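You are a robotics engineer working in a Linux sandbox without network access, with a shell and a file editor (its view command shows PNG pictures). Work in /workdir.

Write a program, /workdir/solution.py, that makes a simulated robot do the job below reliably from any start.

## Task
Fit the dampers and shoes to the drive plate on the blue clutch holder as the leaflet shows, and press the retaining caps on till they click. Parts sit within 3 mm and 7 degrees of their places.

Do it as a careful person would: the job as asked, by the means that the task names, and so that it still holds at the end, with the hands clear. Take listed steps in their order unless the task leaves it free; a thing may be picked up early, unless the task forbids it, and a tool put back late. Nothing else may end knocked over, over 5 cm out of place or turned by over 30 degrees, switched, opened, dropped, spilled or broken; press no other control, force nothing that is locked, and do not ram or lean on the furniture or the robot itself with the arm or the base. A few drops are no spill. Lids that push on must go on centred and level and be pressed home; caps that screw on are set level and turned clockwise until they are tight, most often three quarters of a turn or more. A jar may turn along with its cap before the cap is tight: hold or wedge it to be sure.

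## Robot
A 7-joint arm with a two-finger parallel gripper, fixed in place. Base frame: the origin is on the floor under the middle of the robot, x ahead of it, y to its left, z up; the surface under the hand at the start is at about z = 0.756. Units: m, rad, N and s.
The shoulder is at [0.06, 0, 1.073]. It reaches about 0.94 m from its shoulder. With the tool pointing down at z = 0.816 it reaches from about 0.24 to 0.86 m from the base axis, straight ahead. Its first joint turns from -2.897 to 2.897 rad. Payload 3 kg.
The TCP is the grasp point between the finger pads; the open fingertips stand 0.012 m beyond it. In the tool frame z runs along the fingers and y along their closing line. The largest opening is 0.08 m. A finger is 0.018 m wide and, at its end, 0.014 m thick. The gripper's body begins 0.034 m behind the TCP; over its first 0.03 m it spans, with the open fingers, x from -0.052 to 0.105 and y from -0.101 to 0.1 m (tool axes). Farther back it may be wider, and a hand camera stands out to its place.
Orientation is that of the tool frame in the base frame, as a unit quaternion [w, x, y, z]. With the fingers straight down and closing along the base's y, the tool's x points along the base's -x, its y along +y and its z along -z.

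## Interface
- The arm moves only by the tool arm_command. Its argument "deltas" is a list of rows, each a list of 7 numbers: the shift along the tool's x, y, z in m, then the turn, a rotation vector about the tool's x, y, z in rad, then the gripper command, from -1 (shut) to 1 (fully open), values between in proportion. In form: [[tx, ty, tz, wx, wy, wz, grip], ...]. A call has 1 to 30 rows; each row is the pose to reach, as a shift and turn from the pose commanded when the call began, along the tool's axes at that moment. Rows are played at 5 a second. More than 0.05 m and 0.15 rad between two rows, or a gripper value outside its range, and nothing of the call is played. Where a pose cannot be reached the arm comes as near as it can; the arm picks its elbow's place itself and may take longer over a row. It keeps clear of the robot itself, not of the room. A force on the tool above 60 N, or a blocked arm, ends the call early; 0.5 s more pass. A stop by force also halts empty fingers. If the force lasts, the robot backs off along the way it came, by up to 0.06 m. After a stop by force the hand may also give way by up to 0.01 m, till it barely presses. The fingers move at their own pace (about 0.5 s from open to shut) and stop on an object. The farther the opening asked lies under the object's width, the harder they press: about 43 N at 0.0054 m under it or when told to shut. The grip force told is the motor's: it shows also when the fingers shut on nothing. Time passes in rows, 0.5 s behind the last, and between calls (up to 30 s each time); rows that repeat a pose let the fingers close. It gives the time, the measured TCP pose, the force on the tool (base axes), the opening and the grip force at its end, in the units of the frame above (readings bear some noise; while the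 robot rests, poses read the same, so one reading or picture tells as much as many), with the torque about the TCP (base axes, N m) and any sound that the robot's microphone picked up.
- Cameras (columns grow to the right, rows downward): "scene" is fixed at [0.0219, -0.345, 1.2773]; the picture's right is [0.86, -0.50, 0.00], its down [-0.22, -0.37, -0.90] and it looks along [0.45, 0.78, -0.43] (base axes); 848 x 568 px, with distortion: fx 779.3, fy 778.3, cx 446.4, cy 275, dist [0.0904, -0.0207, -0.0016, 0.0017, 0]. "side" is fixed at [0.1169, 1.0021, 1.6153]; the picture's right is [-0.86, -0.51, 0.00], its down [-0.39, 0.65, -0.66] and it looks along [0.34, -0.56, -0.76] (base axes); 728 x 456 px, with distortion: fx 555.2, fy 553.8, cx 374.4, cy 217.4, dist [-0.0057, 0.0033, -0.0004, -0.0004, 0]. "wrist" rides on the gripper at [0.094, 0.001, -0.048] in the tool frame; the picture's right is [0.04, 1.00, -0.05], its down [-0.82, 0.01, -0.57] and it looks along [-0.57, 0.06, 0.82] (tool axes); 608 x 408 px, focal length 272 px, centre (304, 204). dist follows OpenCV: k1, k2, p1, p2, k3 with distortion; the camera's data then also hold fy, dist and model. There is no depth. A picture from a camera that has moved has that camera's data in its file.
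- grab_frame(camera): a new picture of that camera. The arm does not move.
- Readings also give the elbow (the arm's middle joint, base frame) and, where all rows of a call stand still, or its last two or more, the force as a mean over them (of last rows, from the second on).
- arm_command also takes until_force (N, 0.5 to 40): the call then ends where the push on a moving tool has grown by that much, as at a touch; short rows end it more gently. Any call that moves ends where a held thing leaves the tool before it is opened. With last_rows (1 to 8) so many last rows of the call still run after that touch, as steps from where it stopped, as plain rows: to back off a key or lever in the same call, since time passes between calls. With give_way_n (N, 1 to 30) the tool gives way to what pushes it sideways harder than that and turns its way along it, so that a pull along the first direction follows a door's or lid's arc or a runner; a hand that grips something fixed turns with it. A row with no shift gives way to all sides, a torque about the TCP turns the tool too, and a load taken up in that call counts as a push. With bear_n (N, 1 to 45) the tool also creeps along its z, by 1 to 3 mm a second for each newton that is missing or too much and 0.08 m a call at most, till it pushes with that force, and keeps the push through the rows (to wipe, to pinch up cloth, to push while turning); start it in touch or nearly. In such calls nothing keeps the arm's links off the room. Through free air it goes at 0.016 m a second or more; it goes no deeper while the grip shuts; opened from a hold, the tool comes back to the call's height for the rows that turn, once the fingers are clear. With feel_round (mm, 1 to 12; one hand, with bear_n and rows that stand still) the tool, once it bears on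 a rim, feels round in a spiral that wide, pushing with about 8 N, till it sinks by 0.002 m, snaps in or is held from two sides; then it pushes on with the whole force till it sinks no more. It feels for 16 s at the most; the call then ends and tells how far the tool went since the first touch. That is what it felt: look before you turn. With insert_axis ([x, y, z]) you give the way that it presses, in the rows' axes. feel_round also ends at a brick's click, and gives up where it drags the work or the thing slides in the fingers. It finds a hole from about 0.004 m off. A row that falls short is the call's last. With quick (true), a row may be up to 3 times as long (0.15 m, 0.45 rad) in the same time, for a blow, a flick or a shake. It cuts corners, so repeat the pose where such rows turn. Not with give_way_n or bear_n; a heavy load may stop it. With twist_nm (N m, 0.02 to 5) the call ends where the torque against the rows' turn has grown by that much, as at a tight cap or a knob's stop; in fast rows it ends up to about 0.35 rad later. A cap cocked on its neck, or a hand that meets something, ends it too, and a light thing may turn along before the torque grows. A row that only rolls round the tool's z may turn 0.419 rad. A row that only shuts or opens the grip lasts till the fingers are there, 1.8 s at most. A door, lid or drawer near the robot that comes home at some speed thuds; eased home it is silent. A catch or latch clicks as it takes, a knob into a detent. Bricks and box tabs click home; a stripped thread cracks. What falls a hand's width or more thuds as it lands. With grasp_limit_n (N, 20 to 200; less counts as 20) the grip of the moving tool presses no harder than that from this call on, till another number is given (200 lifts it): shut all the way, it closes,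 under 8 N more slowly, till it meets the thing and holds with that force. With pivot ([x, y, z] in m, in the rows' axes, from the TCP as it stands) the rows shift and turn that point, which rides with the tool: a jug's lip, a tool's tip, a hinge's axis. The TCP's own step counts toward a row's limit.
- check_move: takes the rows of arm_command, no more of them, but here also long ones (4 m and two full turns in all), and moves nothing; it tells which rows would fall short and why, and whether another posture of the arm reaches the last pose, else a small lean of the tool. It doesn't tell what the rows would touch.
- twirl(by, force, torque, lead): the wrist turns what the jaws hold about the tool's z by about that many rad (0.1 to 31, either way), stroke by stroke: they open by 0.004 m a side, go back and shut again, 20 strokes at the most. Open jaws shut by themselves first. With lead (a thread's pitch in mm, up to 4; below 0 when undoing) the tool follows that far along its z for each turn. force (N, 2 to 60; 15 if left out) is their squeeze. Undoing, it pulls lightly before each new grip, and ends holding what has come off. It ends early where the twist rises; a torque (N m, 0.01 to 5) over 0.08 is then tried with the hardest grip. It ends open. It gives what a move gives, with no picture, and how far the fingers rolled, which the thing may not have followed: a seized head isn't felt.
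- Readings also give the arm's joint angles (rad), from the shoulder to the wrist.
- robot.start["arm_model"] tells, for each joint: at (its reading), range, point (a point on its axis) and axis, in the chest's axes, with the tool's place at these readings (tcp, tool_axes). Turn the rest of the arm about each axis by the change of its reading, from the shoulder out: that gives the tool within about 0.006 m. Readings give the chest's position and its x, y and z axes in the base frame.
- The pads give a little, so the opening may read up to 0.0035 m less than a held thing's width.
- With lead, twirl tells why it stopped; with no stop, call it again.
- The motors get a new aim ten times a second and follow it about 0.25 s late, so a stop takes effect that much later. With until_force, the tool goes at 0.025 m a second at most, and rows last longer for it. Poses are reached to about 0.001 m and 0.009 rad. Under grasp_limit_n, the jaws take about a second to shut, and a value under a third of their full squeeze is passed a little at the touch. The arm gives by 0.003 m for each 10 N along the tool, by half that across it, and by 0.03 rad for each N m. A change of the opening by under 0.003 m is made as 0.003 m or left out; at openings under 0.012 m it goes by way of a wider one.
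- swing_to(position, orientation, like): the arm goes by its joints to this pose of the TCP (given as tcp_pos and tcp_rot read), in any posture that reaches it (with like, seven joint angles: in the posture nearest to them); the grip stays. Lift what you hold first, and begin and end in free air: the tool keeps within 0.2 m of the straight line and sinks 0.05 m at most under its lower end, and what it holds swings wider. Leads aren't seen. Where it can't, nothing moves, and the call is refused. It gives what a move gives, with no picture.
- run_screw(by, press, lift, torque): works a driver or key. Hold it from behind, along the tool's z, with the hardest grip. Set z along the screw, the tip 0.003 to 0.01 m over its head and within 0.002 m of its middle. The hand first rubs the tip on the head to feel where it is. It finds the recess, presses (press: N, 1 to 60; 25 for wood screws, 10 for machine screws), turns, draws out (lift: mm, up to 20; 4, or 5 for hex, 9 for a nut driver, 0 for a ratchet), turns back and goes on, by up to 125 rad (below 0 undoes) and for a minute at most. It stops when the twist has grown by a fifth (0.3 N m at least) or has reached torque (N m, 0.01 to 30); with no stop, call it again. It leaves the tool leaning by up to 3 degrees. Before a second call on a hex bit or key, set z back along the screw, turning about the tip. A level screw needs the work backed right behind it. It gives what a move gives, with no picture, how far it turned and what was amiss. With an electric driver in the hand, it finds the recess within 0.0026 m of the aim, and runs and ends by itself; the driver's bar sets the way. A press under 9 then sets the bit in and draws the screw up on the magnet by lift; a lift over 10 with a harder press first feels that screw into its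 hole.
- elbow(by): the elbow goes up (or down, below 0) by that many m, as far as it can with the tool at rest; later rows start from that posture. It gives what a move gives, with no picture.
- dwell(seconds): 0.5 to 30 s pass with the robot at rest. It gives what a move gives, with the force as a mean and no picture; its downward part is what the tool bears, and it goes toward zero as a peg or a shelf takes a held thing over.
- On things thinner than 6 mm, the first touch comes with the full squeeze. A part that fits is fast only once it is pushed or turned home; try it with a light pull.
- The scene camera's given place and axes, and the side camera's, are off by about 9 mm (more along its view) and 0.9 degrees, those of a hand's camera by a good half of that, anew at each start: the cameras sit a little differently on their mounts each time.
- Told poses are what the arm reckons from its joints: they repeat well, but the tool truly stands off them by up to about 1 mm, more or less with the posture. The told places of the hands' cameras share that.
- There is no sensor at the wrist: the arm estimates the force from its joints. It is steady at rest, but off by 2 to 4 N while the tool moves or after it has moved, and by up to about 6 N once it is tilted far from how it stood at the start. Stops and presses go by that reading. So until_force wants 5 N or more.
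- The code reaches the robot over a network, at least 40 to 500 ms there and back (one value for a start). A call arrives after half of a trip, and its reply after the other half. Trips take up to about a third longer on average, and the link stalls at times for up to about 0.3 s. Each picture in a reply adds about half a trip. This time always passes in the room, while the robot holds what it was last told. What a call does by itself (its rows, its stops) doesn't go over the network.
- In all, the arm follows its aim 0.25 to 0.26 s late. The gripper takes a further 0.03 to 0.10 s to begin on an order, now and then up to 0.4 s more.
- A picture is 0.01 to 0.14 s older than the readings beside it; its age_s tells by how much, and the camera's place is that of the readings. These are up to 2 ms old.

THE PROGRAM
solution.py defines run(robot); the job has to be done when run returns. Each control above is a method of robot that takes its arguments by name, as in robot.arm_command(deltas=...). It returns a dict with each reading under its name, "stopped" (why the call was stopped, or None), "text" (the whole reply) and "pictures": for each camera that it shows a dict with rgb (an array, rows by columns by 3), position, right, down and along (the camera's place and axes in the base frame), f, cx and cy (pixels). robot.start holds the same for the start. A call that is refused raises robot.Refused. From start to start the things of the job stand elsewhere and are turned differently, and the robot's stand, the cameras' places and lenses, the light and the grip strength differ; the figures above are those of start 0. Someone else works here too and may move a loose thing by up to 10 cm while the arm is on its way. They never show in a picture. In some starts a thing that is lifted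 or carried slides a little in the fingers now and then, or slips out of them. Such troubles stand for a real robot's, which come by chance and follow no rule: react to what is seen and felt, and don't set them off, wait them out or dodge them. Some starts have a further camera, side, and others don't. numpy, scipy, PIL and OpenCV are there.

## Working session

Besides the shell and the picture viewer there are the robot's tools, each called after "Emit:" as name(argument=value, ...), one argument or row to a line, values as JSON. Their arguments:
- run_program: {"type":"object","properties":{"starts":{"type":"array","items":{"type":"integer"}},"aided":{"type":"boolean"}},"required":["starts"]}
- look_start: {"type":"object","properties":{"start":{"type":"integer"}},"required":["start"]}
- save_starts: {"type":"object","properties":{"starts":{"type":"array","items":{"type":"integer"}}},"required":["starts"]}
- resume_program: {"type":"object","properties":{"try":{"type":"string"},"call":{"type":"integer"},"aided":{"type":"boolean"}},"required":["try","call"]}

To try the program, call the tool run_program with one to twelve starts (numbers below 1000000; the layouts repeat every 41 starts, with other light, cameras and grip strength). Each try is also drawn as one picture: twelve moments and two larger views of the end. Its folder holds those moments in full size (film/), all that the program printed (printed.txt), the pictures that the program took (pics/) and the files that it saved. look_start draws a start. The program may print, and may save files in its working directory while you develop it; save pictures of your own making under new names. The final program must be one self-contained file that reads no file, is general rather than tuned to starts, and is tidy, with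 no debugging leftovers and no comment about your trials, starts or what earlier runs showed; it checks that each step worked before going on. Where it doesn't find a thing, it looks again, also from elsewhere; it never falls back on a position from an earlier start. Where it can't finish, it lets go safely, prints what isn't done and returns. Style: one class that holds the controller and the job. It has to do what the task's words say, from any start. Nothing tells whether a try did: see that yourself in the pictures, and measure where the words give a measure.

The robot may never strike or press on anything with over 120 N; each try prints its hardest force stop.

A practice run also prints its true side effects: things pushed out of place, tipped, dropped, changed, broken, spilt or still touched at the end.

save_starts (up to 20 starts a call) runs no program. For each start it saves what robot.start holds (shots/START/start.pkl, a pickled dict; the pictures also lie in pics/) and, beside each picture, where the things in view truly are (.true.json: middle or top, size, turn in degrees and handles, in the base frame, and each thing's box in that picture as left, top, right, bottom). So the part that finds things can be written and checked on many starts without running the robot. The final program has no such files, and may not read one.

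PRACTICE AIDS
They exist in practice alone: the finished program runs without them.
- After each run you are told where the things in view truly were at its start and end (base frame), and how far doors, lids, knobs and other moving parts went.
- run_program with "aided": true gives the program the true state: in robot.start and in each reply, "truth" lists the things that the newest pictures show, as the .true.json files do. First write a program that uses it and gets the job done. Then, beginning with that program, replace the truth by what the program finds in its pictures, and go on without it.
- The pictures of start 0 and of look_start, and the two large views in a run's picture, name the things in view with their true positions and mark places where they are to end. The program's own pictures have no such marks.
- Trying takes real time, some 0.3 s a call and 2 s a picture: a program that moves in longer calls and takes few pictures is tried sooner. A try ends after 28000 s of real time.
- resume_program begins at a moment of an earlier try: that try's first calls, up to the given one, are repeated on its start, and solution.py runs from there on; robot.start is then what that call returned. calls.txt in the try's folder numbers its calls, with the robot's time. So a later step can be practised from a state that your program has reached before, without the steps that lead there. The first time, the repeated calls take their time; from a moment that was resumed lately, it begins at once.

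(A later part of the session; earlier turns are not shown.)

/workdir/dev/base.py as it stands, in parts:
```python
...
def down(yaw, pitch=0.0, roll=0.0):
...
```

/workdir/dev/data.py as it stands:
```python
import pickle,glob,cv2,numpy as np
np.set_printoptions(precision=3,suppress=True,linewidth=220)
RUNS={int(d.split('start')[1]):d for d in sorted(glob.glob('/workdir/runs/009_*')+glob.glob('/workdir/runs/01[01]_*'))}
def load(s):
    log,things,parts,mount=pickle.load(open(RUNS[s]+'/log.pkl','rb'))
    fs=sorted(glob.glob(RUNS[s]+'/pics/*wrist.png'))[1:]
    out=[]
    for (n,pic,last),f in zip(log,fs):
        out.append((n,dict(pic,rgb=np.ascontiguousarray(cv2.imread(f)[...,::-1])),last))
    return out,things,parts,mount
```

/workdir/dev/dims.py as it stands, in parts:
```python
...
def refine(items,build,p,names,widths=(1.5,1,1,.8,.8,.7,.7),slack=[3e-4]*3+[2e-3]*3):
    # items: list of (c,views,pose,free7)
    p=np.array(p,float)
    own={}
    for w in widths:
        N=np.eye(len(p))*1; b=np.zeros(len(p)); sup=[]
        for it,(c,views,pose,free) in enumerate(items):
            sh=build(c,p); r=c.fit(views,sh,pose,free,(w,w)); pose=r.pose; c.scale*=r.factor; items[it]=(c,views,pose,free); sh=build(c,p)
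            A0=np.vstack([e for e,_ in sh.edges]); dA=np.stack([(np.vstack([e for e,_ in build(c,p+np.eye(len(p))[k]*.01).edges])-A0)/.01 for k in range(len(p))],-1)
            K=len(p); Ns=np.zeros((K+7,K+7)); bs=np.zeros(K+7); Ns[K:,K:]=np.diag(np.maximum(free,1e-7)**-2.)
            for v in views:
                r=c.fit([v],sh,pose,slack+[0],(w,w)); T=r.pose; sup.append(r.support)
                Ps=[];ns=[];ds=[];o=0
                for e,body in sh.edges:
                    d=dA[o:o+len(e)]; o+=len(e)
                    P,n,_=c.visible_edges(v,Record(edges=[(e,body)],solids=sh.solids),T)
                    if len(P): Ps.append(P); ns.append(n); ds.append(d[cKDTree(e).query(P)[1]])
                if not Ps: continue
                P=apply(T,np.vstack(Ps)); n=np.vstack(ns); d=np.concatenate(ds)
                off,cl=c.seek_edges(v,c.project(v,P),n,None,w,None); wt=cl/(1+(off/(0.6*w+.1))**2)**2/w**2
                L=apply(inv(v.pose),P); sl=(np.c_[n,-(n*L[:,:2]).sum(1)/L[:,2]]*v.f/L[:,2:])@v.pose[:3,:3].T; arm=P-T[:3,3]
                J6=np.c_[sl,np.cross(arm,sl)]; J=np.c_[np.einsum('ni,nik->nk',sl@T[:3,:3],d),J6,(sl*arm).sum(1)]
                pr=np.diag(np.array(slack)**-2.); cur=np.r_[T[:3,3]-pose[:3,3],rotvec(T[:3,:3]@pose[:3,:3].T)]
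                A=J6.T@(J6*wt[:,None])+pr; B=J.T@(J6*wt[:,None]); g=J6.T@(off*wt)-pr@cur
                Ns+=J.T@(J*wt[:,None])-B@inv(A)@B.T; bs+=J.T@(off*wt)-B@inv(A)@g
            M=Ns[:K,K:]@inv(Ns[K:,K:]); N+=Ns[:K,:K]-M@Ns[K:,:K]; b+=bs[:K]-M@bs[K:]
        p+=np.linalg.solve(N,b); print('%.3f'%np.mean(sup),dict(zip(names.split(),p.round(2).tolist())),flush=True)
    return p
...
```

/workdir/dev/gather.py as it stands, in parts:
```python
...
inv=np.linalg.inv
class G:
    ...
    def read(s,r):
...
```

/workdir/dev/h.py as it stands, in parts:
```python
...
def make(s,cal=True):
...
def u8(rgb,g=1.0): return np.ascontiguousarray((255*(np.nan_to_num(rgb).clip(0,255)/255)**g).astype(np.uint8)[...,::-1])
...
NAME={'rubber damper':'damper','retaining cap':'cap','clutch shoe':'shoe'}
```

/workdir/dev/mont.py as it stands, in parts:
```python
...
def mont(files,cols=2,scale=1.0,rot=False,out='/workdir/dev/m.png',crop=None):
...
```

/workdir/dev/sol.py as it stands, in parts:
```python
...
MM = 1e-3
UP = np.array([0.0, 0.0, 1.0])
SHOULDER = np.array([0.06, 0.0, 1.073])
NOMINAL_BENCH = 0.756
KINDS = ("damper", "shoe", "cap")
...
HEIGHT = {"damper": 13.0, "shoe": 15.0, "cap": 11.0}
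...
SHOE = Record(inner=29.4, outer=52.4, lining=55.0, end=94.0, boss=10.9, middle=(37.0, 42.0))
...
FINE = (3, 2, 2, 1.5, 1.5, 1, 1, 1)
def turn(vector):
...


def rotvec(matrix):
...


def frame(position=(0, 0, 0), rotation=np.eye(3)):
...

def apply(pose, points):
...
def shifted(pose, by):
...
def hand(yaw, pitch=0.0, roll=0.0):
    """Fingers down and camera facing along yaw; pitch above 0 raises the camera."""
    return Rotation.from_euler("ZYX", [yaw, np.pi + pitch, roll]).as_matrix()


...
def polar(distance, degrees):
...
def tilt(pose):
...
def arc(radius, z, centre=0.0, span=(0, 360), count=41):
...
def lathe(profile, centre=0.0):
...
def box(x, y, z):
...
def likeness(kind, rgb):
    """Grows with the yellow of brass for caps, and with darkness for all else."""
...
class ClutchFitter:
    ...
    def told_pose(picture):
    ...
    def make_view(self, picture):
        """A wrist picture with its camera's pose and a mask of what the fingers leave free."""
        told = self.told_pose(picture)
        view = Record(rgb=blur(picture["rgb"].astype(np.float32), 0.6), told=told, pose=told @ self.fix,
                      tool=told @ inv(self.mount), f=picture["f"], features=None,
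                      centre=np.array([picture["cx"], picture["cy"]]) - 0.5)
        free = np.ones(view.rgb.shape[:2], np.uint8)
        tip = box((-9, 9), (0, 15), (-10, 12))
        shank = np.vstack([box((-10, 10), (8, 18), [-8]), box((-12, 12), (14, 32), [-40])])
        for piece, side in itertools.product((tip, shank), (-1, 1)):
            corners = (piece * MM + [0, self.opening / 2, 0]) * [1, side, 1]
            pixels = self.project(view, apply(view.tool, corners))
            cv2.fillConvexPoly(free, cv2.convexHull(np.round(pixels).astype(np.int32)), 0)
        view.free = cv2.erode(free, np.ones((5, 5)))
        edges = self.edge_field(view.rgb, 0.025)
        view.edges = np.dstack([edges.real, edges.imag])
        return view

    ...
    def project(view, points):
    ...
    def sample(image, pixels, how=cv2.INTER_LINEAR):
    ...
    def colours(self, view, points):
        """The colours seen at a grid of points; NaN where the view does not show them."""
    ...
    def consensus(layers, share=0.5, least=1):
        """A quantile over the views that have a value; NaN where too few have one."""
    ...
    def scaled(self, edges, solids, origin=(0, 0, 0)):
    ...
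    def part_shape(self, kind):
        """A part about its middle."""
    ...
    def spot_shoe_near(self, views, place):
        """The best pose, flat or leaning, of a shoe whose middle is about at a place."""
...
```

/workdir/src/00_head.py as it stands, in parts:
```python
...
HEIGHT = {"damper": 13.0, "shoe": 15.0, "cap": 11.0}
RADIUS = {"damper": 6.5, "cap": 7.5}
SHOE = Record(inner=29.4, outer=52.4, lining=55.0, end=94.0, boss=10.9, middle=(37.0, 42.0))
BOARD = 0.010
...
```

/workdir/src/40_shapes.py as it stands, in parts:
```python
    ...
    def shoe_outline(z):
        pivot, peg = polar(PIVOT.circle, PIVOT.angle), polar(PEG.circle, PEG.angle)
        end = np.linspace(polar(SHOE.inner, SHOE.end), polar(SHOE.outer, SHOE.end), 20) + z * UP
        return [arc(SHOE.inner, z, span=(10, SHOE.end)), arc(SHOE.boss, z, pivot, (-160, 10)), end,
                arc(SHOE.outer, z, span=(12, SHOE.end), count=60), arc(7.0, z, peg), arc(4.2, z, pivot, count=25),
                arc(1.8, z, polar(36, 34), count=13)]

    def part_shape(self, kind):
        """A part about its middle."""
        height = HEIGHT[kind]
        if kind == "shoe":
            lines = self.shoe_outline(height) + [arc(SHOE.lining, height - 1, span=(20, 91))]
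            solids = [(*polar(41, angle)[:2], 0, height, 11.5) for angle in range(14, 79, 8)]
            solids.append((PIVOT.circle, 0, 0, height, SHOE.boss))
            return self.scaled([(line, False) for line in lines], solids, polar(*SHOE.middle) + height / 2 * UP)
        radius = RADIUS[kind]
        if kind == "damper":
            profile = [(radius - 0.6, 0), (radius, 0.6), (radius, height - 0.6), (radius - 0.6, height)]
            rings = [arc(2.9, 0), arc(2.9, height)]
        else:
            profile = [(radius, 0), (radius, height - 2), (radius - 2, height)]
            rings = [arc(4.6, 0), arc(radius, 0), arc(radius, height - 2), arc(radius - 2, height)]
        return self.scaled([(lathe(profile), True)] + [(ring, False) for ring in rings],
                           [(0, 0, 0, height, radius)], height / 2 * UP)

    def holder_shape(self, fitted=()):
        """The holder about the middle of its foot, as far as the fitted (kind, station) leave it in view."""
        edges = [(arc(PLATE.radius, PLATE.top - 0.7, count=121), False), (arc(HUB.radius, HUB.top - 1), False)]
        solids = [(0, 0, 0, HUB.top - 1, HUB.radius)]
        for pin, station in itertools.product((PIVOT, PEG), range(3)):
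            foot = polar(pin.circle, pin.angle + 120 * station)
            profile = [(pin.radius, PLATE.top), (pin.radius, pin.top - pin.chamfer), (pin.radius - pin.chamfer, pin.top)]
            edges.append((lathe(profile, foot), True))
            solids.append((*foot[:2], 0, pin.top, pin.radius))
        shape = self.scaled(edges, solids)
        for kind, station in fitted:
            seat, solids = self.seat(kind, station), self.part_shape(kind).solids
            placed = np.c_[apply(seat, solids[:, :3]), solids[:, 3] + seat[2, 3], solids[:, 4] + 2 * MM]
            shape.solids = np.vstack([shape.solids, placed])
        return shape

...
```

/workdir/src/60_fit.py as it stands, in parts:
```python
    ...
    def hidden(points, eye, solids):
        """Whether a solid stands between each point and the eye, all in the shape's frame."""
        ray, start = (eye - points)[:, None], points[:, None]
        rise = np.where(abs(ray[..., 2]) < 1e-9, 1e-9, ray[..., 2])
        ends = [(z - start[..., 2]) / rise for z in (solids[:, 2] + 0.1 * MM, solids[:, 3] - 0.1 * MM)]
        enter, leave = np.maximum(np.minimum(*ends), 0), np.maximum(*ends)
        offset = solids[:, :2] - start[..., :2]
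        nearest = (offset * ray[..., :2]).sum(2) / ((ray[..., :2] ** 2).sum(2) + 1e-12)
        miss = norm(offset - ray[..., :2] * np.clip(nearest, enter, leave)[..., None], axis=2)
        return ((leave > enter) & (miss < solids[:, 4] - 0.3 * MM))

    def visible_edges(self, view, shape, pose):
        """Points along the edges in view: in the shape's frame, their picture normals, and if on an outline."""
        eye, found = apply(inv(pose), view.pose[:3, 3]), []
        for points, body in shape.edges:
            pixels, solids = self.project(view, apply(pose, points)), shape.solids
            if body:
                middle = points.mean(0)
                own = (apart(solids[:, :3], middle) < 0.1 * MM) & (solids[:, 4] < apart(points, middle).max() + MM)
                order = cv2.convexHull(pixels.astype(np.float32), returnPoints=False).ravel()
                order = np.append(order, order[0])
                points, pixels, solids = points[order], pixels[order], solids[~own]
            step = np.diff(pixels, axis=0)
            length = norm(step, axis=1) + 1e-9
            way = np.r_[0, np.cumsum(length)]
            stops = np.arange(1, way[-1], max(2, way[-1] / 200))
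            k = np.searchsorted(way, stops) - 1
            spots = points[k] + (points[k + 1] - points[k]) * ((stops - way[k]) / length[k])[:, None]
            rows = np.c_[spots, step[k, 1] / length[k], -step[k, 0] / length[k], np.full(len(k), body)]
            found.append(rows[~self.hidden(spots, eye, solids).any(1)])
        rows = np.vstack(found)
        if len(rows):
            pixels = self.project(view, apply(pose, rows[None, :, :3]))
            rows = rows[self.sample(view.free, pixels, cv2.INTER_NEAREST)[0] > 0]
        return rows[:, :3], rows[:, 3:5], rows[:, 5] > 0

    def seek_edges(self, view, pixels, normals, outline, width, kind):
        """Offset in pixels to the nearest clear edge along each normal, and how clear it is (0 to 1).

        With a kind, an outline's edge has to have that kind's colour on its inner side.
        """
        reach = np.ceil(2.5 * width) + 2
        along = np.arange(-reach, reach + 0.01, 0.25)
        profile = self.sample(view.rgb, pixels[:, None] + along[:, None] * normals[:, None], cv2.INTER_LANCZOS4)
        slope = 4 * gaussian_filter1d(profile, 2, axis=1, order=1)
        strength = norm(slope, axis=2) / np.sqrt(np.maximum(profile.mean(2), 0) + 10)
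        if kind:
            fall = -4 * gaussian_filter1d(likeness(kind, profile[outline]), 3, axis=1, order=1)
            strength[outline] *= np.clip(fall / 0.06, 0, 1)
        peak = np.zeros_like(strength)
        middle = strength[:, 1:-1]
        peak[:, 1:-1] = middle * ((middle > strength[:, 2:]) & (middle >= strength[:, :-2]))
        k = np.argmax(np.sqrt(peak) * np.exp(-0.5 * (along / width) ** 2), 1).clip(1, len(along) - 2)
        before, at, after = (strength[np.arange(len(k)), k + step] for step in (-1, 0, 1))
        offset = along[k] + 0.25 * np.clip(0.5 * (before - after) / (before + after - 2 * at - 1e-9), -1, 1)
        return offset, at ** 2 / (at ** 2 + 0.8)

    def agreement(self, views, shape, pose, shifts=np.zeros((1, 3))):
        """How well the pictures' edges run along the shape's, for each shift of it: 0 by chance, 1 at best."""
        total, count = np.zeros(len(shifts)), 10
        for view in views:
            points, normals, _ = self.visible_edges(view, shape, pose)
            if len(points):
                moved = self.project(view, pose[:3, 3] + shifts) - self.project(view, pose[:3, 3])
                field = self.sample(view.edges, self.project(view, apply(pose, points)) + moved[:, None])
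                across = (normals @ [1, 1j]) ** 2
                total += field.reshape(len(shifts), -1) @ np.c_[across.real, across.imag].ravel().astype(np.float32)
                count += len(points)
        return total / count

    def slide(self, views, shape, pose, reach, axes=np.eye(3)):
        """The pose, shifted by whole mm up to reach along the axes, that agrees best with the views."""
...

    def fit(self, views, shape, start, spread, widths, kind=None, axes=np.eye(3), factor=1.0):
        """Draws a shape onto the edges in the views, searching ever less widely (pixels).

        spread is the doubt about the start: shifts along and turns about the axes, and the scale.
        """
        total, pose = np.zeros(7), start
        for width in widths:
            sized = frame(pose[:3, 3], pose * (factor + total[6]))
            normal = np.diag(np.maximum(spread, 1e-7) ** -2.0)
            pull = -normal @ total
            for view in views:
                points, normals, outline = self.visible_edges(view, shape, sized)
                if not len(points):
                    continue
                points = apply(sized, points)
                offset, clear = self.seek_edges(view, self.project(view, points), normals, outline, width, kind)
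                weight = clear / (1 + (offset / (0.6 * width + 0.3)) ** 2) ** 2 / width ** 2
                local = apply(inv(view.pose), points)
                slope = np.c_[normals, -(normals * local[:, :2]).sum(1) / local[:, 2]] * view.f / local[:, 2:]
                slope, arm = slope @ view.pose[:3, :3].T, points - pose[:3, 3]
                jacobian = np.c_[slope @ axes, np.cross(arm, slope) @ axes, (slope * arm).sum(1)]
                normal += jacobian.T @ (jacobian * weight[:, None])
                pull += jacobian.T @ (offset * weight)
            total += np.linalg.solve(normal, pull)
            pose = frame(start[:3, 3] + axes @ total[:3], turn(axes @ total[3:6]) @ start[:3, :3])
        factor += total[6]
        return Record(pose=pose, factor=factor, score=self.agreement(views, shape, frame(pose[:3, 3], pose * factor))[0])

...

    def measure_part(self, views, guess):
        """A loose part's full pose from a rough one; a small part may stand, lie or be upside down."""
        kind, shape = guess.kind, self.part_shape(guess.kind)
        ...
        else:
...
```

View /workdir/dev/m.png

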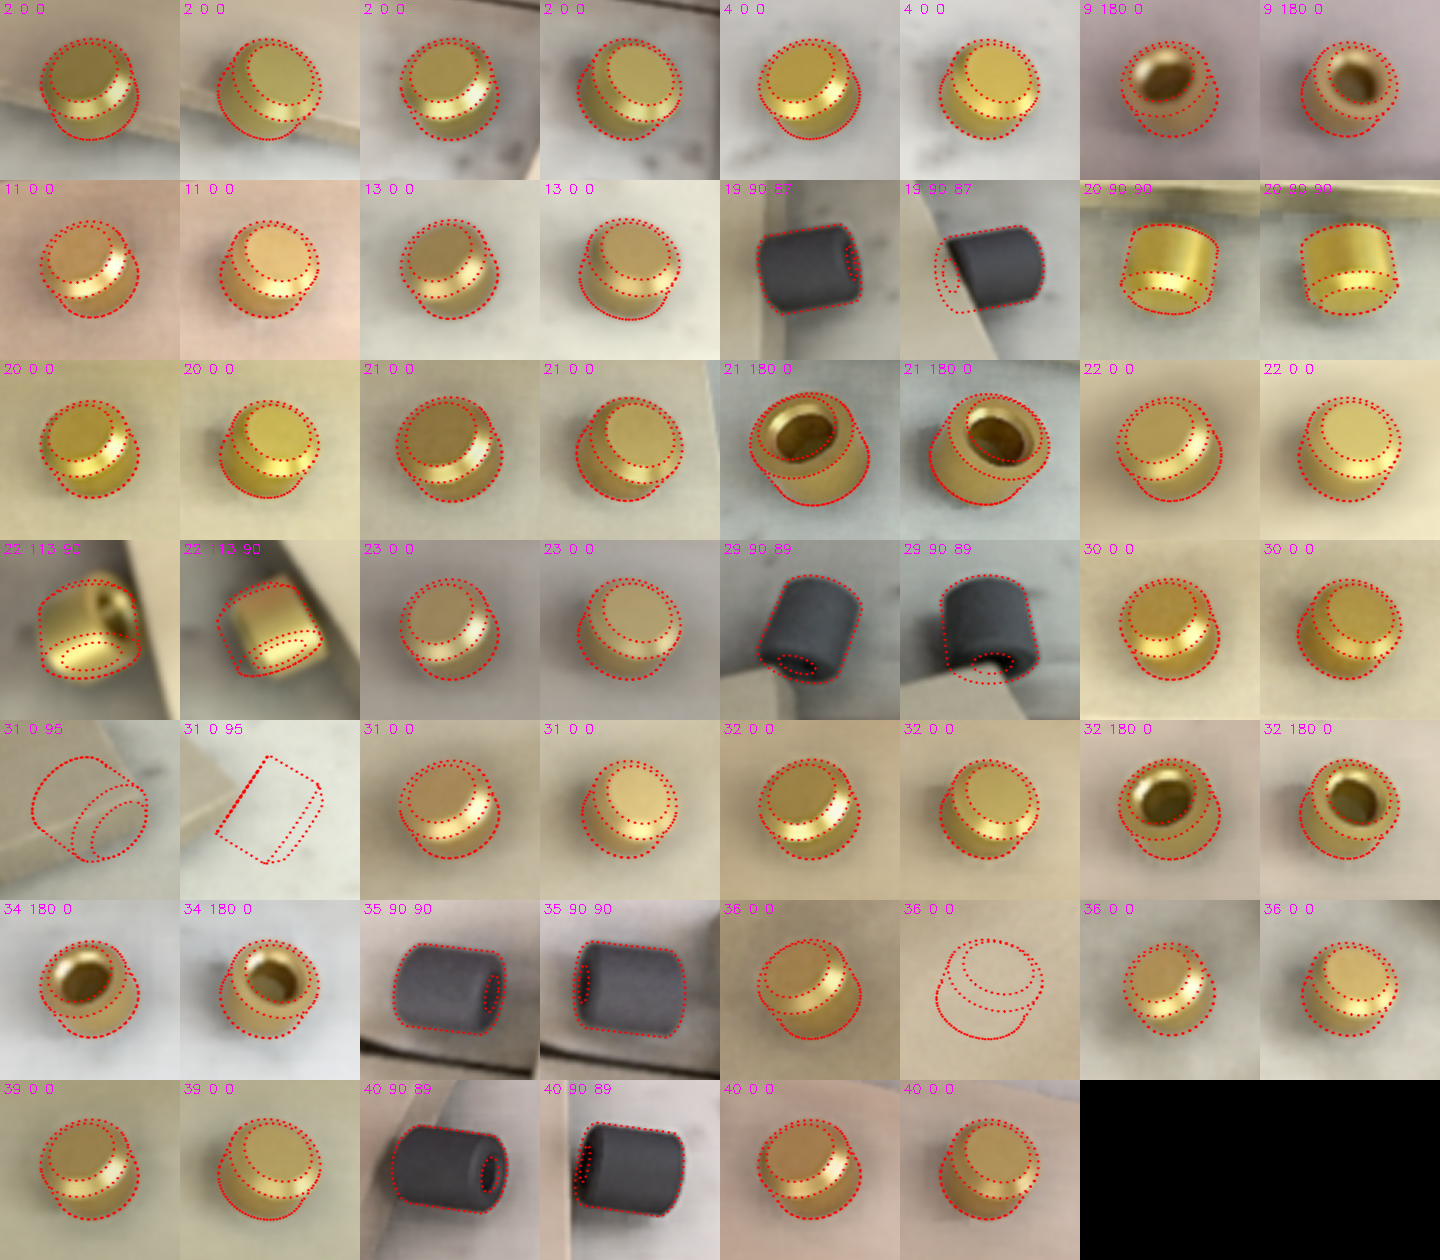

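```bash
cd /workdir && python - <<'E'
p='src/60_fit.py'; s=open(p).read()
a=s.index('    def measure_part')
s=s[:a]+'''    def bore_mismatch(self, views, pose):
        """0 where the end of a cap that faces the views is dark just if it is the open one, up to 1."""
        misses = []
        for view in views:
            eye = apply(inv(pose), view.pose[:3, 3])
            if abs(eye[2]) > 0.4 * norm(eye):
                end = np.sign(eye[2]) * (HEIGHT["cap"] / 2 - 1)
                rings = np.stack([arc(radius, end) for radius in (1.5, 6.5)], 1) * self.scale * MM
                middle, rim = likeness("bore", self.consensus(self.colours(view, apply(pose, rings))))
                misses.append(np.nan_to_num(abs(np.clip((middle - rim - 0.3) / 0.4, 0, 1) - (eye[2] < 0))))
        return np.mean(misses or 0)

    def measure_part(self, views, guess):
        """A loose part's full pose from a rough one; a small part may stand, lie, lean or be upside down."""
        kind, shape = guess.kind, self.part_shape(guess.kind)

        def attempt(rotation, freedom):
            start = self.slide(views, shape, frame(guess.pose[:3, 3], rotation), [3 if kind == "shoe" else 8] * 3)
            result = self.fit(views, shape, start, [0.003] * 3 + [freedom] * 3 + [0], FINE)
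            flaw = 0.25 * self.bore_mismatch(views, result.pose) if kind == "cap" else 0
            return Record(kind=kind, pose=result.pose, score=result.score - flaw)

        if kind == "shoe":
            leans = [0 * UP, *polar(0.1, np.arange(0, 360, 60))]
            results = [attempt(turn(lean) @ guess.pose[:3, :3], 0.1) for lean in leans]
        else:
            results = [attempt(turn(polar(angle, 0)), 0) for angle in ([0, np.pi] if kind == "cap" else [0])]
            if max(result.score for result in results) < 0.66:
                leans = [polar(angle, np.arange(0, 360, 20)) for angle in np.radians([62, 90, 118])]
                results += [attempt(turn(lean), 0.3) for lean in [0 * UP, *np.vstack(leans)]]
        self.dbg = [round(r.score, 2) for r in results[:2]] + [round(max([r.score for r in results[2:]]+[0]), 2)]
        return max(results, key=lambda result: result.score)
'''
s=s.replace('''    def seek_edges(self, view, pixels, normals, outline, width, kind):
        """Offset in pixels to the nearest clear edge along each normal, and how clear it is (0 to 1).

        With a kind, an outline's edge has to have that kind's colour on its inner side.
        """
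''','''    def seek_edges(self, view, pixels, normals, width):
        """Offset in pixels to the nearest clear edge along each normal, and how clear it is (0 to 1)."""
''')
a=s.index('        if kind:\n'); b=s.index('        peak = np.zeros_like')
s=s[:a]+s[b:]
s=s.replace("normals, outline, width, kind)","normals, width)").replace("widths, kind=None, axes","widths, axes").replace("points, normals, outline =","points, normals =").replace("points, normals, _ =","points, normals =")
s=s.replace(", np.full(len(k), body)]","]").replace("rows[:, 3:5], rows[:, 5] > 0","rows[:, 3:]").replace("Points along the edges in view: in the shape's frame, their picture normals, and if on an outline.","Points along the edges in view, in the shape's frame, and their normals in the picture.")
s=s.replace("return ((leave > enter) & (miss < solids[:, 4] - 0.3 * MM))","return ((leave > enter) & (miss < solids[:, 4] - 0.3 * MM)).any(1)").replace("solids).any(1)])","solids)])")
open(p,'w').write(s)
p='dev/h.py'; s=open(p).read(); s=s.replace("P,n,o=","P,n="); open(p,'w').write(s)
p='dev/dims.py'; s=open(p).read(); s=s.replace("P,n,_=","P,n=").replace("n,None,w,None)","n,w)").replace("r.support","r.score"); open(p,'w').write(s)
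E
cd dev; cat > dims2.py <<'E'
from dims import *
I={'shoe':[],'damper':[],'cap':[],'inv':[]}
for s in sorted(RUNS):
    c,V,things,parts=make(s); c.scale,H=pickle.load(open(f'cache/H{s}.pkl','rb'))
    for n,vs in V.items():
        if not n.startswith('part'): continue
        p=parts[int(n[4:])]; kind=NAME[p['name']]; G=np.array(p['centre'])
        key='inv' if p['tilt']==180 else kind
        if len(I[key])>=22: continue
        f=c.spot_shoe_near(vs,G) if kind=='shoe' else [Record(kind=kind,pose=frame(G))]
        r=c.measure_part(vs,f[0])
        if p['tilt']>80: print(s,kind,p['tilt'],np.degrees(tilt(r.pose)).round(),np.array(c.dbg))
        if r.score>0.7: I[key].append((c,vs,r.pose,[.003]*3+([.1]*3 if 0<p['tilt']<180 else [0,0,.1])+[0]))
def shoe(c,p):
    ri,ro,rl,zl,end,rb,rp,rd,R2,a2,Rs,as_,rs,zp,zd=p; z=15; pv=polar(43,0)
    e=[arc(ri,z,span=(3,end)),arc(rb,z,pv,(-160,10)),np.linspace(polar(ri,end),polar(ro,end),20)+z*UP,arc(ro,z,span=(12,end),count=60),arc(rd,zd,polar(R2,a2)),arc(rp,zp,pv),arc(rs,z,polar(Rs,as_)),arc(rl,zl,span=(20,91))]
    so=[(*polar(41, angle)[:2], 0, 14, 11.3) for angle in range(14, 60, 8)]
    return c.scaled([(l,False) for l in e],[(0,0,0,1,1)],polar(*SHOE.middle)+7.5*UP)
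W=(1.5,1,1,.8,.8)
refine(I['shoe'],shoe,[29.4,52.4,55,14,94,10.9,4.2,7,40,72,36,34,1.8,15,15],'ri ro rl zl end rb rp rd R2 a2 Rs as rs zp zd',W)
def damper(c,p):
    r,ch,rb,h=p; return c.scaled([(lathe([(r-ch,0),(r,ch),(r,h-ch),(r-ch,h)]),True),(arc(rb,0),False),(arc(rb,h),False)],[(0,0,0,h,r)],h/2*UP)
refine(I['damper'],damper,[6.5,.8,2.9,13],'r ch rb h',W)
def cap(c,p):
    r,c0,cz,rt,rb=p; h=11; return c.scaled([(lathe([(r-c0,0),(r,c0),(r,h-cz),(rt,h)]),True),(arc(rb,0),False),(arc(r,h-cz),False),(arc(rt,h),False)],[(0,0,0,h,r)],h/2*UP)
refine(I['cap']+I['inv'],cap,[7.5,.3,2,5.5,5.3],'r c0 cz rt rb',W)
E
python dims2.py
```

```text
9 cap 180 180.0 [0.5  0.72 0.  ]
19 damper 90 92.0 [0.35 0.36 0.67]
20 cap 90 90.0 [0.52 0.23 0.72]
21 cap 180 180.0 [0.52 0.76 0.  ]
32 cap 180 180.0 [0.56 0.78 0.  ]
34 cap 180 180.0 [0.56 0.78 0.  ]
0.790 {'ri': 29.45, 'ro': 52.47, 'rl': 55.37, 'zl': 13.95, 'end': 93.95, 'rb': 10.82, 'rp': 4.04, 'rd': 6.97, 'R2': 39.99, 'a2': 71.94, 'Rs': 36.0, 'as': 33.95, 'rs': 1.67, 'zp': 15.1, 'zd': 15.06}
0.798 {'ri': 29.46, 'ro': 52.48, 'rl': 55.41, 'zl': 13.95, 'end': 93.9, 'rb': 10.8, 'rp': 4.02, 'rd': 6.96, 'R2': 40.0, 'a2': 71.9, 'Rs': 36.0, 'as': 33.94, 'rs': 1.65, 'zp': 15.12, 'zd': 15.06}
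0.798 {'ri': 29.46, 'ro': 52.48, 'rl': 55.42, 'zl': 13.96, 'end': 93.89, 'rb': 10.8, 'rp': 4.02, 'rd': 6.96, 'R2': 40.0, 'a2': 71.89, 'Rs': 36.0, 'as': 33.94, 'rs': 1.65, 'zp': 15.13, 'zd': 15.07}
0.798 {'ri': 29.47, 'ro': 52.48, 'rl': 55.42, 'zl': 13.96, 'end': 93.87, 'rb': 10.8, 'rp': 4.02, 'rd': 6.96, 'R2': 40.0, 'a2': 71.88, 'Rs': 36.0, 'as': 33.94, 'rs': 1.65, 'zp': 15.13, 'zd': 15.07}
0.798 {'ri': 29.47, 'ro': 52.48, 'rl': 55.42, 'zl': 13.96, 'end': 93.86, 'rb': 10.79, 'rp': 4.02, 'rd': 6.96, 'R2': 40.0, 'a2': 71.87, 'Rs': 36.01, 'as': 33.94, 'rs': 1.64, 'zp': 15.13, 'zd': 15.07}
0.817 {'r': 6.34, 'ch': 0.21, 'rb': 2.81, 'h': 11.82}
0.829 {'r': 6.32, 'ch': 0.13, 'rb': 2.8, 'h': 11.64}
0.828 {'r': 6.32, 'ch': 0.11, 'rb': 2.8, 'h': 11.6}
0.828 {'r': 6.32, 'ch': 0.11, 'rb': 2.79, 'h': 11.58}
0.828 {'r': 6.32, 'ch': 0.11, 'rb': 2.79, 'h': 11.58}
0.742 {'r': 7.5, 'c0': 0.08, 'cz': 2.25, 'rt': 5.5, 'rb': 5.2}
0.747 {'r': 7.5, 'c0': 0.06, 'cz': 2.27, 'rt': 5.48, 'rb': 5.18}
0.748 {'r': 7.5, 'c0': 0.06, 'cz': 2.28, 'rt': 5.48, 'rb': 5.18}
0.749 {'r': 7.5, 'c0': 0.06, 'cz': 2.28, 'rt': 5.47, 'rb': 5.18}
0.749 {'r': 7.5, 'c0': 0.06, 'cz': 2.27, 'rt': 5.47, 'rb': 5.18}
```

```bash
cd /workdir && python - <<'E'
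p='src/00_head.py'; s=open(p).read()
s=s.replace("inner=29.4, outer=52.4, lining=55.0, end=94.0, boss=10.9","inner=29.5, outer=52.5, lining=55.4, end=94.0, boss=10.8").replace('"damper": 6.5,','"damper": 6.4,')
open(p,'w').write(s)
p='src/40_shapes.py'; s=open(p).read()
a=s.index('        radius = RADIUS[kind]'); b=s.index('    def holder_shape')
s=s[:a]+'''        radius = RADIUS[kind]
        if kind == "damper":
            profile = [(radius - 0.8, 0), (radius, 0.8), (radius, height - 0.8), (radius - 0.8, height)]
            rings, solid = [arc(2.8, 0.6), arc(2.8, height - 0.6)], (0, 0, 0.6, height - 0.6, radius)
        else:
            profile = [(radius, 0), (radius, height - 2.2), (radius - 2, height)]
            rings, solid = [arc(5.2, 0), arc(radius, 0), *(arc(*step) for step in profile[1:])], (0, 0, 0, height, radius)
        return self.scaled([(lathe(profile), True)] + [(ring, False) for ring in rings], [solid], height / 2 * UP)

'''+s[b:]
s=s.replace("arc(4.2,","arc(4.05,").replace("arc(1.8,","arc(1.65,").replace("span=(10, SHOE.end)","span=(3, SHOE.end)")
open(p,'w').write(s)
E
cd dev; cat > t11.py <<'E'
from h import *
ims=[]
for s in (4,20,8):
    c,V,things,parts=make(s); vs=V['survey']+V['cal']
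    Y,Z=np.meshgrid(np.arange(30,80,.1),np.arange(-40,20,.1)); 
    for side in (1,):
        P=np.dstack([Y*0+9,side*Y,Z])*MM
        im=u8(np.mean([c.sample(v.rgb,c.project(v,apply(v.tool,P)),cv2.INTER_CUBIC) for v in vs],0),.8)
        for y in range(0,500,50): im[:,y]=(0,0,255) if y==100 else (255,150,0)
        for z in range(0,600,50): im[z]=(0,0,255) if z==400 else (255,150,0)
        ims.append(im)
mont(ims,3)
E
python t11.py
```

```text
(no output)
```

View /workdir/dev/m.png

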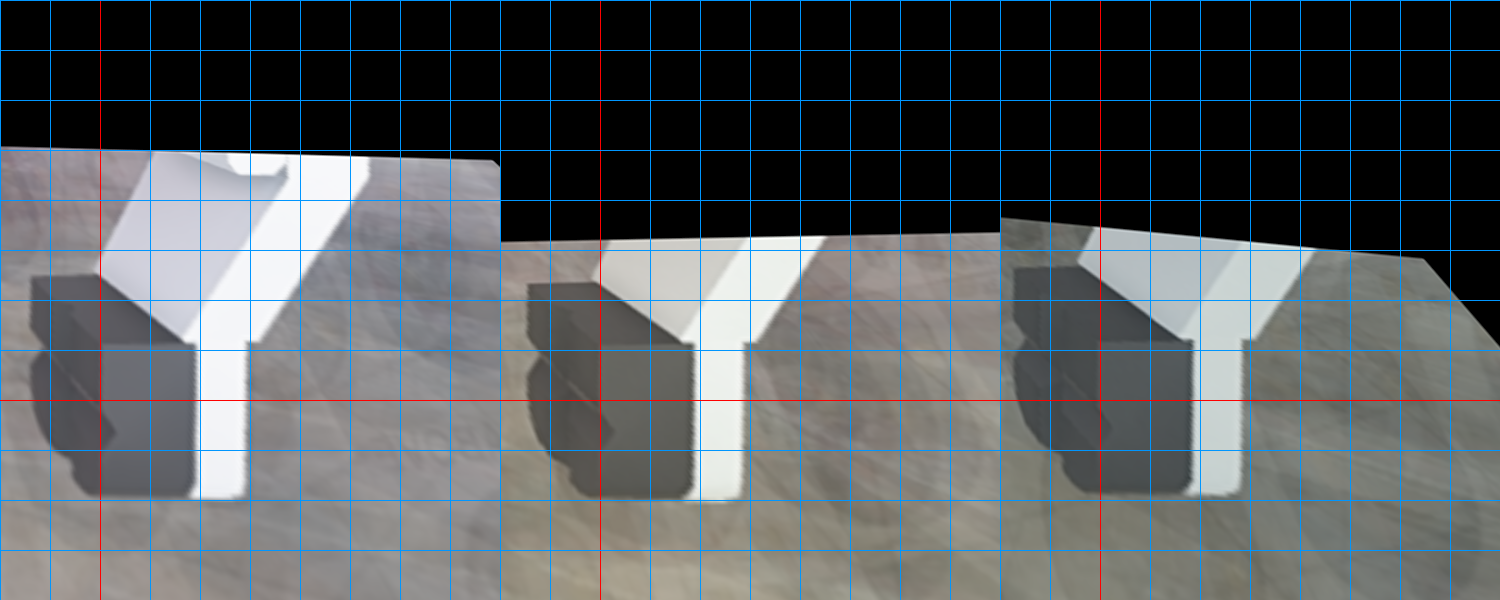

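```bash
cd /workdir
python - <<'E'
p='src/00_head.py'; s=open(p).read()
s=s.replace('''Rotation.from_euler("ZYX", [yaw, np.pi + pitch, roll]).as_matrix()
''','''Rotation.from_euler("ZYX", [yaw, pitch, roll]).as_matrix() @ DOWNWARD


def hand_angles(pose):
    return Rotation.from_matrix(pose[:3, :3] @ DOWNWARD).as_euler("ZYX")
''')
s=s.replace('''SHOULDER = np.array([0.06, 0.0, 1.073])
''','''DOWNWARD = np.diag([-1.0, 1.0, -1.0])
SHOULDER = np.array([0.06, 0.0, 1.073])
WRIST_REACH = 0.716
WRIST_TURN = (-2.0, 3.57)
FINGERTIP = 0.012
''')
open(p,'w').write(s)
p='src/30_pictures.py'; s=open(p).read()
s=s.replace("(0, 15), (-10, 12))","(0, 14.5), (-6, 11))").replace("box((-10, 10), (8, 18), [-8]), box((-12, 12), (14, 32), [-40])","box((-10, 10), (8, 16), [-6]), box((-11, 11), (17, 28), (-22, -40))")
open(p,'w').write(s)
E
cat > src/10_init.py <<'E'
    """Controls the arm and does the job, with the wrist camera as its eye."""

    def __init__(self, robot):
        self.robot = robot
        self.read(robot.start)
        self.aim = self.pose.copy()
        self.width = 0.08
        picture = robot.grab_frame(camera="wrist")["pictures"]["wrist"]
        self.mount = inv(self.pose) @ self.told_pose(picture)
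        self.fix = np.eye(4)
        self.bench = NOMINAL_BENCH
        self.scale = 1.0
        self.holder = None
        self.fitted = []
        self.loose = []
        self.held = None
        self.scenery = np.zeros((0, 4))
        self.free_spots = np.zeros((0, 3))
E
cat > src/20_motion.py <<'E'

    # ------------------------------------------------------------------ moving
    # Rows count from the pose last commanded, so that pose is kept as self.aim.

    def read(self, reply):
        w, x, y, z = reply["tcp_rot"]
        self.pose = frame(reply["tcp_pos"], Rotation.from_quat([x, y, z, w]).as_matrix())
        self.force, self.opening = np.array(reply["contact_force"]), reply["opening"]
        self.reply = reply

    def rows(self, poses):
        steps = [inv(self.aim) @ pose for pose in poses]
        return [np.r_[step[:3, 3], rotvec(step), self.width / 0.04 - 1].tolist() for step in steps]

    def play(self, poses, **options):
        """One call through the poses; False if it ended short of the last."""
        self.read(self.robot.arm_command(deltas=self.rows(poses), **options))
        if "out of reach" in self.reply["text"]:
            arrived = self.distance(self.pose, poses[-1]) < 0.003
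            self.aim = poses[-1] if arrived else self.pose
            return arrived
        if self.reply["stopped"]:
            way = [pose for a, b in zip([self.aim, *poses], poses) for pose in [a, *self.line(a, b, 0.0005)]]
            self.aim = min(way, key=lambda pose: self.distance(pose, self.pose))
            return False
        self.aim = poses[-1]
        return True

    @staticmethod
    def distance(a, b):
        return norm(a[:3, 3] - b[:3, 3]) + 0.1 * norm(a[:3, :3] - b[:3, :3])

    @staticmethod
    def line(start, goal, step=0.035):
        shift, rotation = goal[:3, 3] - start[:3, 3], rotvec(goal @ inv(start))
        count = int(max(norm(shift), 0.3 * norm(rotation)) / step) + 1
        return [frame(start[:3, 3] + shift * share, turn(rotation * share) @ start[:3, :3])
                for share in np.arange(1, count + 1) / count]

    def follow(self, poses, rest=2):
        """Moves through free air and comes to rest."""
        poses = poses + poses[-1:] * rest
        for first in range(0, len(poses), 24):
            if not self.play(poses[first:first + 24]):
                raise RuntimeError(f"the arm fell short ({self.reply['stopped'] or 'out of reach'})")
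        if norm(rotvec(self.pose @ inv(self.aim))) > 0.03:
            self.aim = frame(self.aim[:3, 3], self.pose)
        if rest and norm(self.pose[:3, 3] - self.aim[:3, 3]) > 0.002:
            self.aim = frame(self.pose[:3, 3], self.aim)

    def move(self, goal, step=0.035, rest=2):
        self.follow(self.line(self.aim, goal, step), rest)

    def lower(self, by, force, step=0.003):
        """Shifts the tool till it meets a force; True if it met none."""
        return self.play(self.line(self.aim, shifted(self.aim, by), max(step, norm(by) / 29)), until_force=force)

    def grip(self, width, force=200):
        self.width = float(np.clip(width, 0, 0.08))
        self.play([self.aim] * 3, grasp_limit_n=force)
E
cat > dev/mk.sh <<'E'
#!/bin/bash
cd /workdir; cat src/*.py "$@" > solution.py; python -m py_compile solution.py
E
chmod +x dev/mk.sh
cat > dev/x1.py <<'E'


def run(robot):
    np.set_printoptions(precision=2,suppress=True,linewidth=200)
    c=ClutchFitter(robot); z=0.756
    c.grip(0.015)
    print(robot.check_move(deltas=c.rows([shifted(c.aim,[0.1,0,0])])))
    print(robot.check_move(deltas=c.rows([shifted(c.aim,[0.1,0,0]),shifted(c.aim,[0.6,0,0]),shifted(c.aim,[0.2,0,0])])))
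    P=np.array([0.53,-0.06,z])
    for yaw,ps in ((np.pi/2,(0,50,60,70,78)),(-np.pi/2,(-20,-26,-32,-40))):
        for p in ps:
            R=hand(yaw,np.radians(p))
            try:
                c.move(frame(P+0.07*UP,R)); c.lower(-0.065*UP,7)
                print(p,'tcp %.1f'%((c.pose[2,3]-z)*1e3),'model %.1f'%(12*np.cos(np.radians(p))+9*abs(np.sin(np.radians(p)))),c.force,c.reply['wrist_torque'],c.reply['joint angles'])
                c.move(frame(P+0.07*UP,R))
            except RuntimeError as e: print(p,e)
        c.move(frame(P+0.1*UP,hand(0)))
    c.move(frame([0.42,0.3,z+0.13],hand(0.7))); c.move(frame([0.42,0.3,z+0.11],hand(0.7)))
    p0=c.aim[:3,3].copy(); A=hand(0.7)
    for d in ([1,0,0],[-1,0,0],[0,1,0],[0,-1,0],[0,0,6]):
        out=[]
        for k in range(5):
            c.move(shifted(c.aim,A@d*0.0003)); out.append((c.pose[:3,3]-c.aim[:3,3])@A*1e3)
        print(d,*out,rotvec(inv(c.aim)@c.pose)*1e3)
E
dev/mk.sh dev/x1.py
```

```text
(no output)
```

Emit:
run_program(
  starts=[0],
  aided=true,
)

```text
start 0: the program ran to its end; ended at 117 s after 60 calls; force stops 0; side effects: none; picture: runs/012_start0/film.png
truly, at the start (base frame, m): clutch holder middle [0.424, 0.302, 0.788], turned -172.0 degrees; rubber damper middle [0.434, 0.124, 0.773], turned 129.0 degrees; clutch shoe middle [0.34, 0.517, 0.774], turned -133.0 degrees; rubber damper middle [0.403, 0.172, 0.773], turned -38.0 degrees; clutch shoe middle [0.428, 0.512, 0.774], turned -25.0 degrees; rubber damper middle [0.477, 0.105, 0.773], turned 145.0 degrees; clutch shoe middle [0.548, 0.45, 0.764], turned -46.0 degrees; retaining cap middle [0.511, 0.096, 0.772], turned 33.0 degrees; retaining cap middle [0.557, 0.128, 0.772], turned -115.0 degrees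; retaining cap middle [0.592, 0.127, 0.762], turned -138.0 degrees; damper board middle [0.483, 0.151, 0.762], turned -77.0 degrees; broken clip middle [0.603, 0.35, 0.758], turned -93.0 degrees
truly, at the end (base frame, m): clutch holder middle [0.424, 0.302, 0.788], turned -172.0 degrees; rubber damper middle [0.434, 0.124, 0.773], turned 129.0 degrees; clutch shoe middle [0.34, 0.517, 0.774], turned -133.0 degrees; rubber damper middle [0.403, 0.172, 0.773], turned -38.0 degrees; clutch shoe middle [0.428, 0.512, 0.774], turned -25.0 degrees; rubber damper middle [0.477, 0.105, 0.773], turned 145.0 degrees; clutch shoe middle [0.548, 0.45, 0.764], turned -46.0 degrees; retaining cap middle [0.511, 0.096, 0.772], turned 33.0 degrees; retaining cap middle [0.557, 0.128, 0.772], turned -115.0 degrees; retaining cap middle [0.592, 0.127, 0.762], turned -138.0 degrees; damper board middle [0.483, 0.151, 0.762], turned -77.0 degrees; broken clip middle [0.603, 0.35, 0.758], turned -93.0 degrees; shoe board middle [0.416, 0.51, 0.762], turned -84.0 degrees; hand file middle [0.815, 0.245, 0.761], turned -42.0 degrees; snap ring middle [0.828, 0.359, 0.8], turned -29.0 degrees; ring gear middle [0.828, 0.359, 0.79], turned -29.0 degrees
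 shoe', 'centre': [0.548, 0.45, 0.764], 'size': [0.057, 0.065, 0.015], 'yaw': -46.0, 'tilt': 0, 'foot_top_z': [0.756, 0.771]}, {'name': 'retaining cap', 'centre': [0.511, 0.096, 0.772], 'size': [0.015, 0.015, 0.011], 'yaw': 33.0, 'tilt': 0, 'foot_top_z': [0.767, 0.778]}, {'name': 'retaining cap', 'centre': [0.557, 0.128, 0.772], 'size': [0.015, 0.015, 0.011], 'yaw': -115.0, 'tilt': 0, 'foot_top_z': [0.767, 0.778]}, {'name': 'retaining cap', 'centre': [0.592, 0.127, 0.762], 'size': [0.015, 0.015, 0.011], 'yaw': -138.0, 'tilt': 0, 'foot_top_z': [0.756, 0.767]}, {'name': 'damper board', 'centre': [0.483, 0.151, 0.762], 'size': [0.125, 0.148, 0.011], 'yaw': -77.0, 'tilt': 0, 'foot_top_z': [0.756, 0.767]}, {'name': 'broken clip', 'centre': [0.603, 0.35, 0.758], 'size': [0.03, 0.052, 0.004], 'yaw': -93.0, 'tilt': 180, 'foot_top_z': [0.756, 0.76]}], 'pictures': {}}
0 tcp 12.7 model 12.0 [0.3 0.2 1.2] [-0.08, 0.07, 0.0] [0.073, 0.44, -0.157, 2.443, 0.251, 0.274, -1.883]
50 tcp 15.1 model 14.6 [-0.5  3.5  1.8] [0.05, 0.03, 0.35] [0.864, 0.709, -0.735, 2.321, -0.735, 0.602, -0.675]
60 tcp 22.6 model 13.8 [0.7 2.4 0.4] [0.11, 0.06, 0.29] [0.944, 0.775, -0.75, 2.281, -0.775, 0.744, -0.593]
70 tcp 33.9 model 12.6 [0.3 1.9 1.9] [0.34, 0.01, 0.5] [0.991, 0.841, -0.744, 2.229, -0.792, 0.909, -0.55]
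78 tcp 41.6 model 11.3 [0.9 2.7 0.7] [0.36, -0.02, 0.25] [1.021, 0.899, -0.735, 2.189, -0.803, 1.025, -0.522]
-20 tcp 14.9 model 14.4 [0.8 0.7 0.8] [-0.05, 0.18, 0.11] [0.977, 0.747, -0.848, 2.416, 0.634, 0.34, 1.21]
-26 tcp 15.1 model 14.7 [-0.2  1.6 -0.1] [0.02, 0.01, 0.11] [1.065, 0.822, -0.901, 2.416, 0.579, 0.342, 1.314]
-32 tcp 15.4 model 14.9 [ 0.6  2.7 -0.5] [-0.16, 0.11, 0.07] [1.154, 0.916, -0.948, 2.407, 0.532, 0.37, 1.414]
-40 tcp 23.8 model 15.0 [0.9 1.8 0.1] [0.04, 0.13, 0.11] [1.269, 1.031, -1.014, 2.396, 0.476, 0.431, 1.525]
[1, 0, 0] [-0.38 -0.06 -0.4 ] [-0.11 -0.11 -0.3 ] [-0.41 -0.11 -0.3 ] [ 0.07 -0.11 -0.2 ] [-0.23 -0.11 -0.2 ] [ 2.56 -1.19  4.  ]
[-1, 0, 0] [ 0.07 -0.11 -0.2 ] [ 0.37 -0.11 -0.2 ] [ 0.67 -0.11 -0.2 ] [-0.02 -0.02 -0.1 ] [ 0.21 -0.09 -0.2 ] [ 2.56 -1.19  4.  ]
[0, 1, 0] [ 0.21 -0.39 -0.2 ] [ 0.21 -0.69 -0.2 ] [ 0.21 -0.99 -0.2 ] [ 0.53  0.03 -0.1 ] [ 0.53 -0.27 -0.1 ] [ 2.56 -1.19  4.  ]
[0, -1, 0] [ 0.53  0.03 -0.1 ] [ 0.53  0.33 -0.1 ] [ 0.15 -0.47 -0.2 ] [ 0.15 -0.17 -0.2 ] [ 0.15  0.13 -0.2 ] [ 2.56 -1.19  4.  ]
[0, 0, 6] [ 0.51  0.17 -0.5 ] [0.37 0.18 0.1 ] [ 0.21 -0.09 -0.5 ] [-0.04 -0.42 -0.1 ] [-0.32 -0.4  -0.3 ] [ 2.56 -1.19  4.  ]
```

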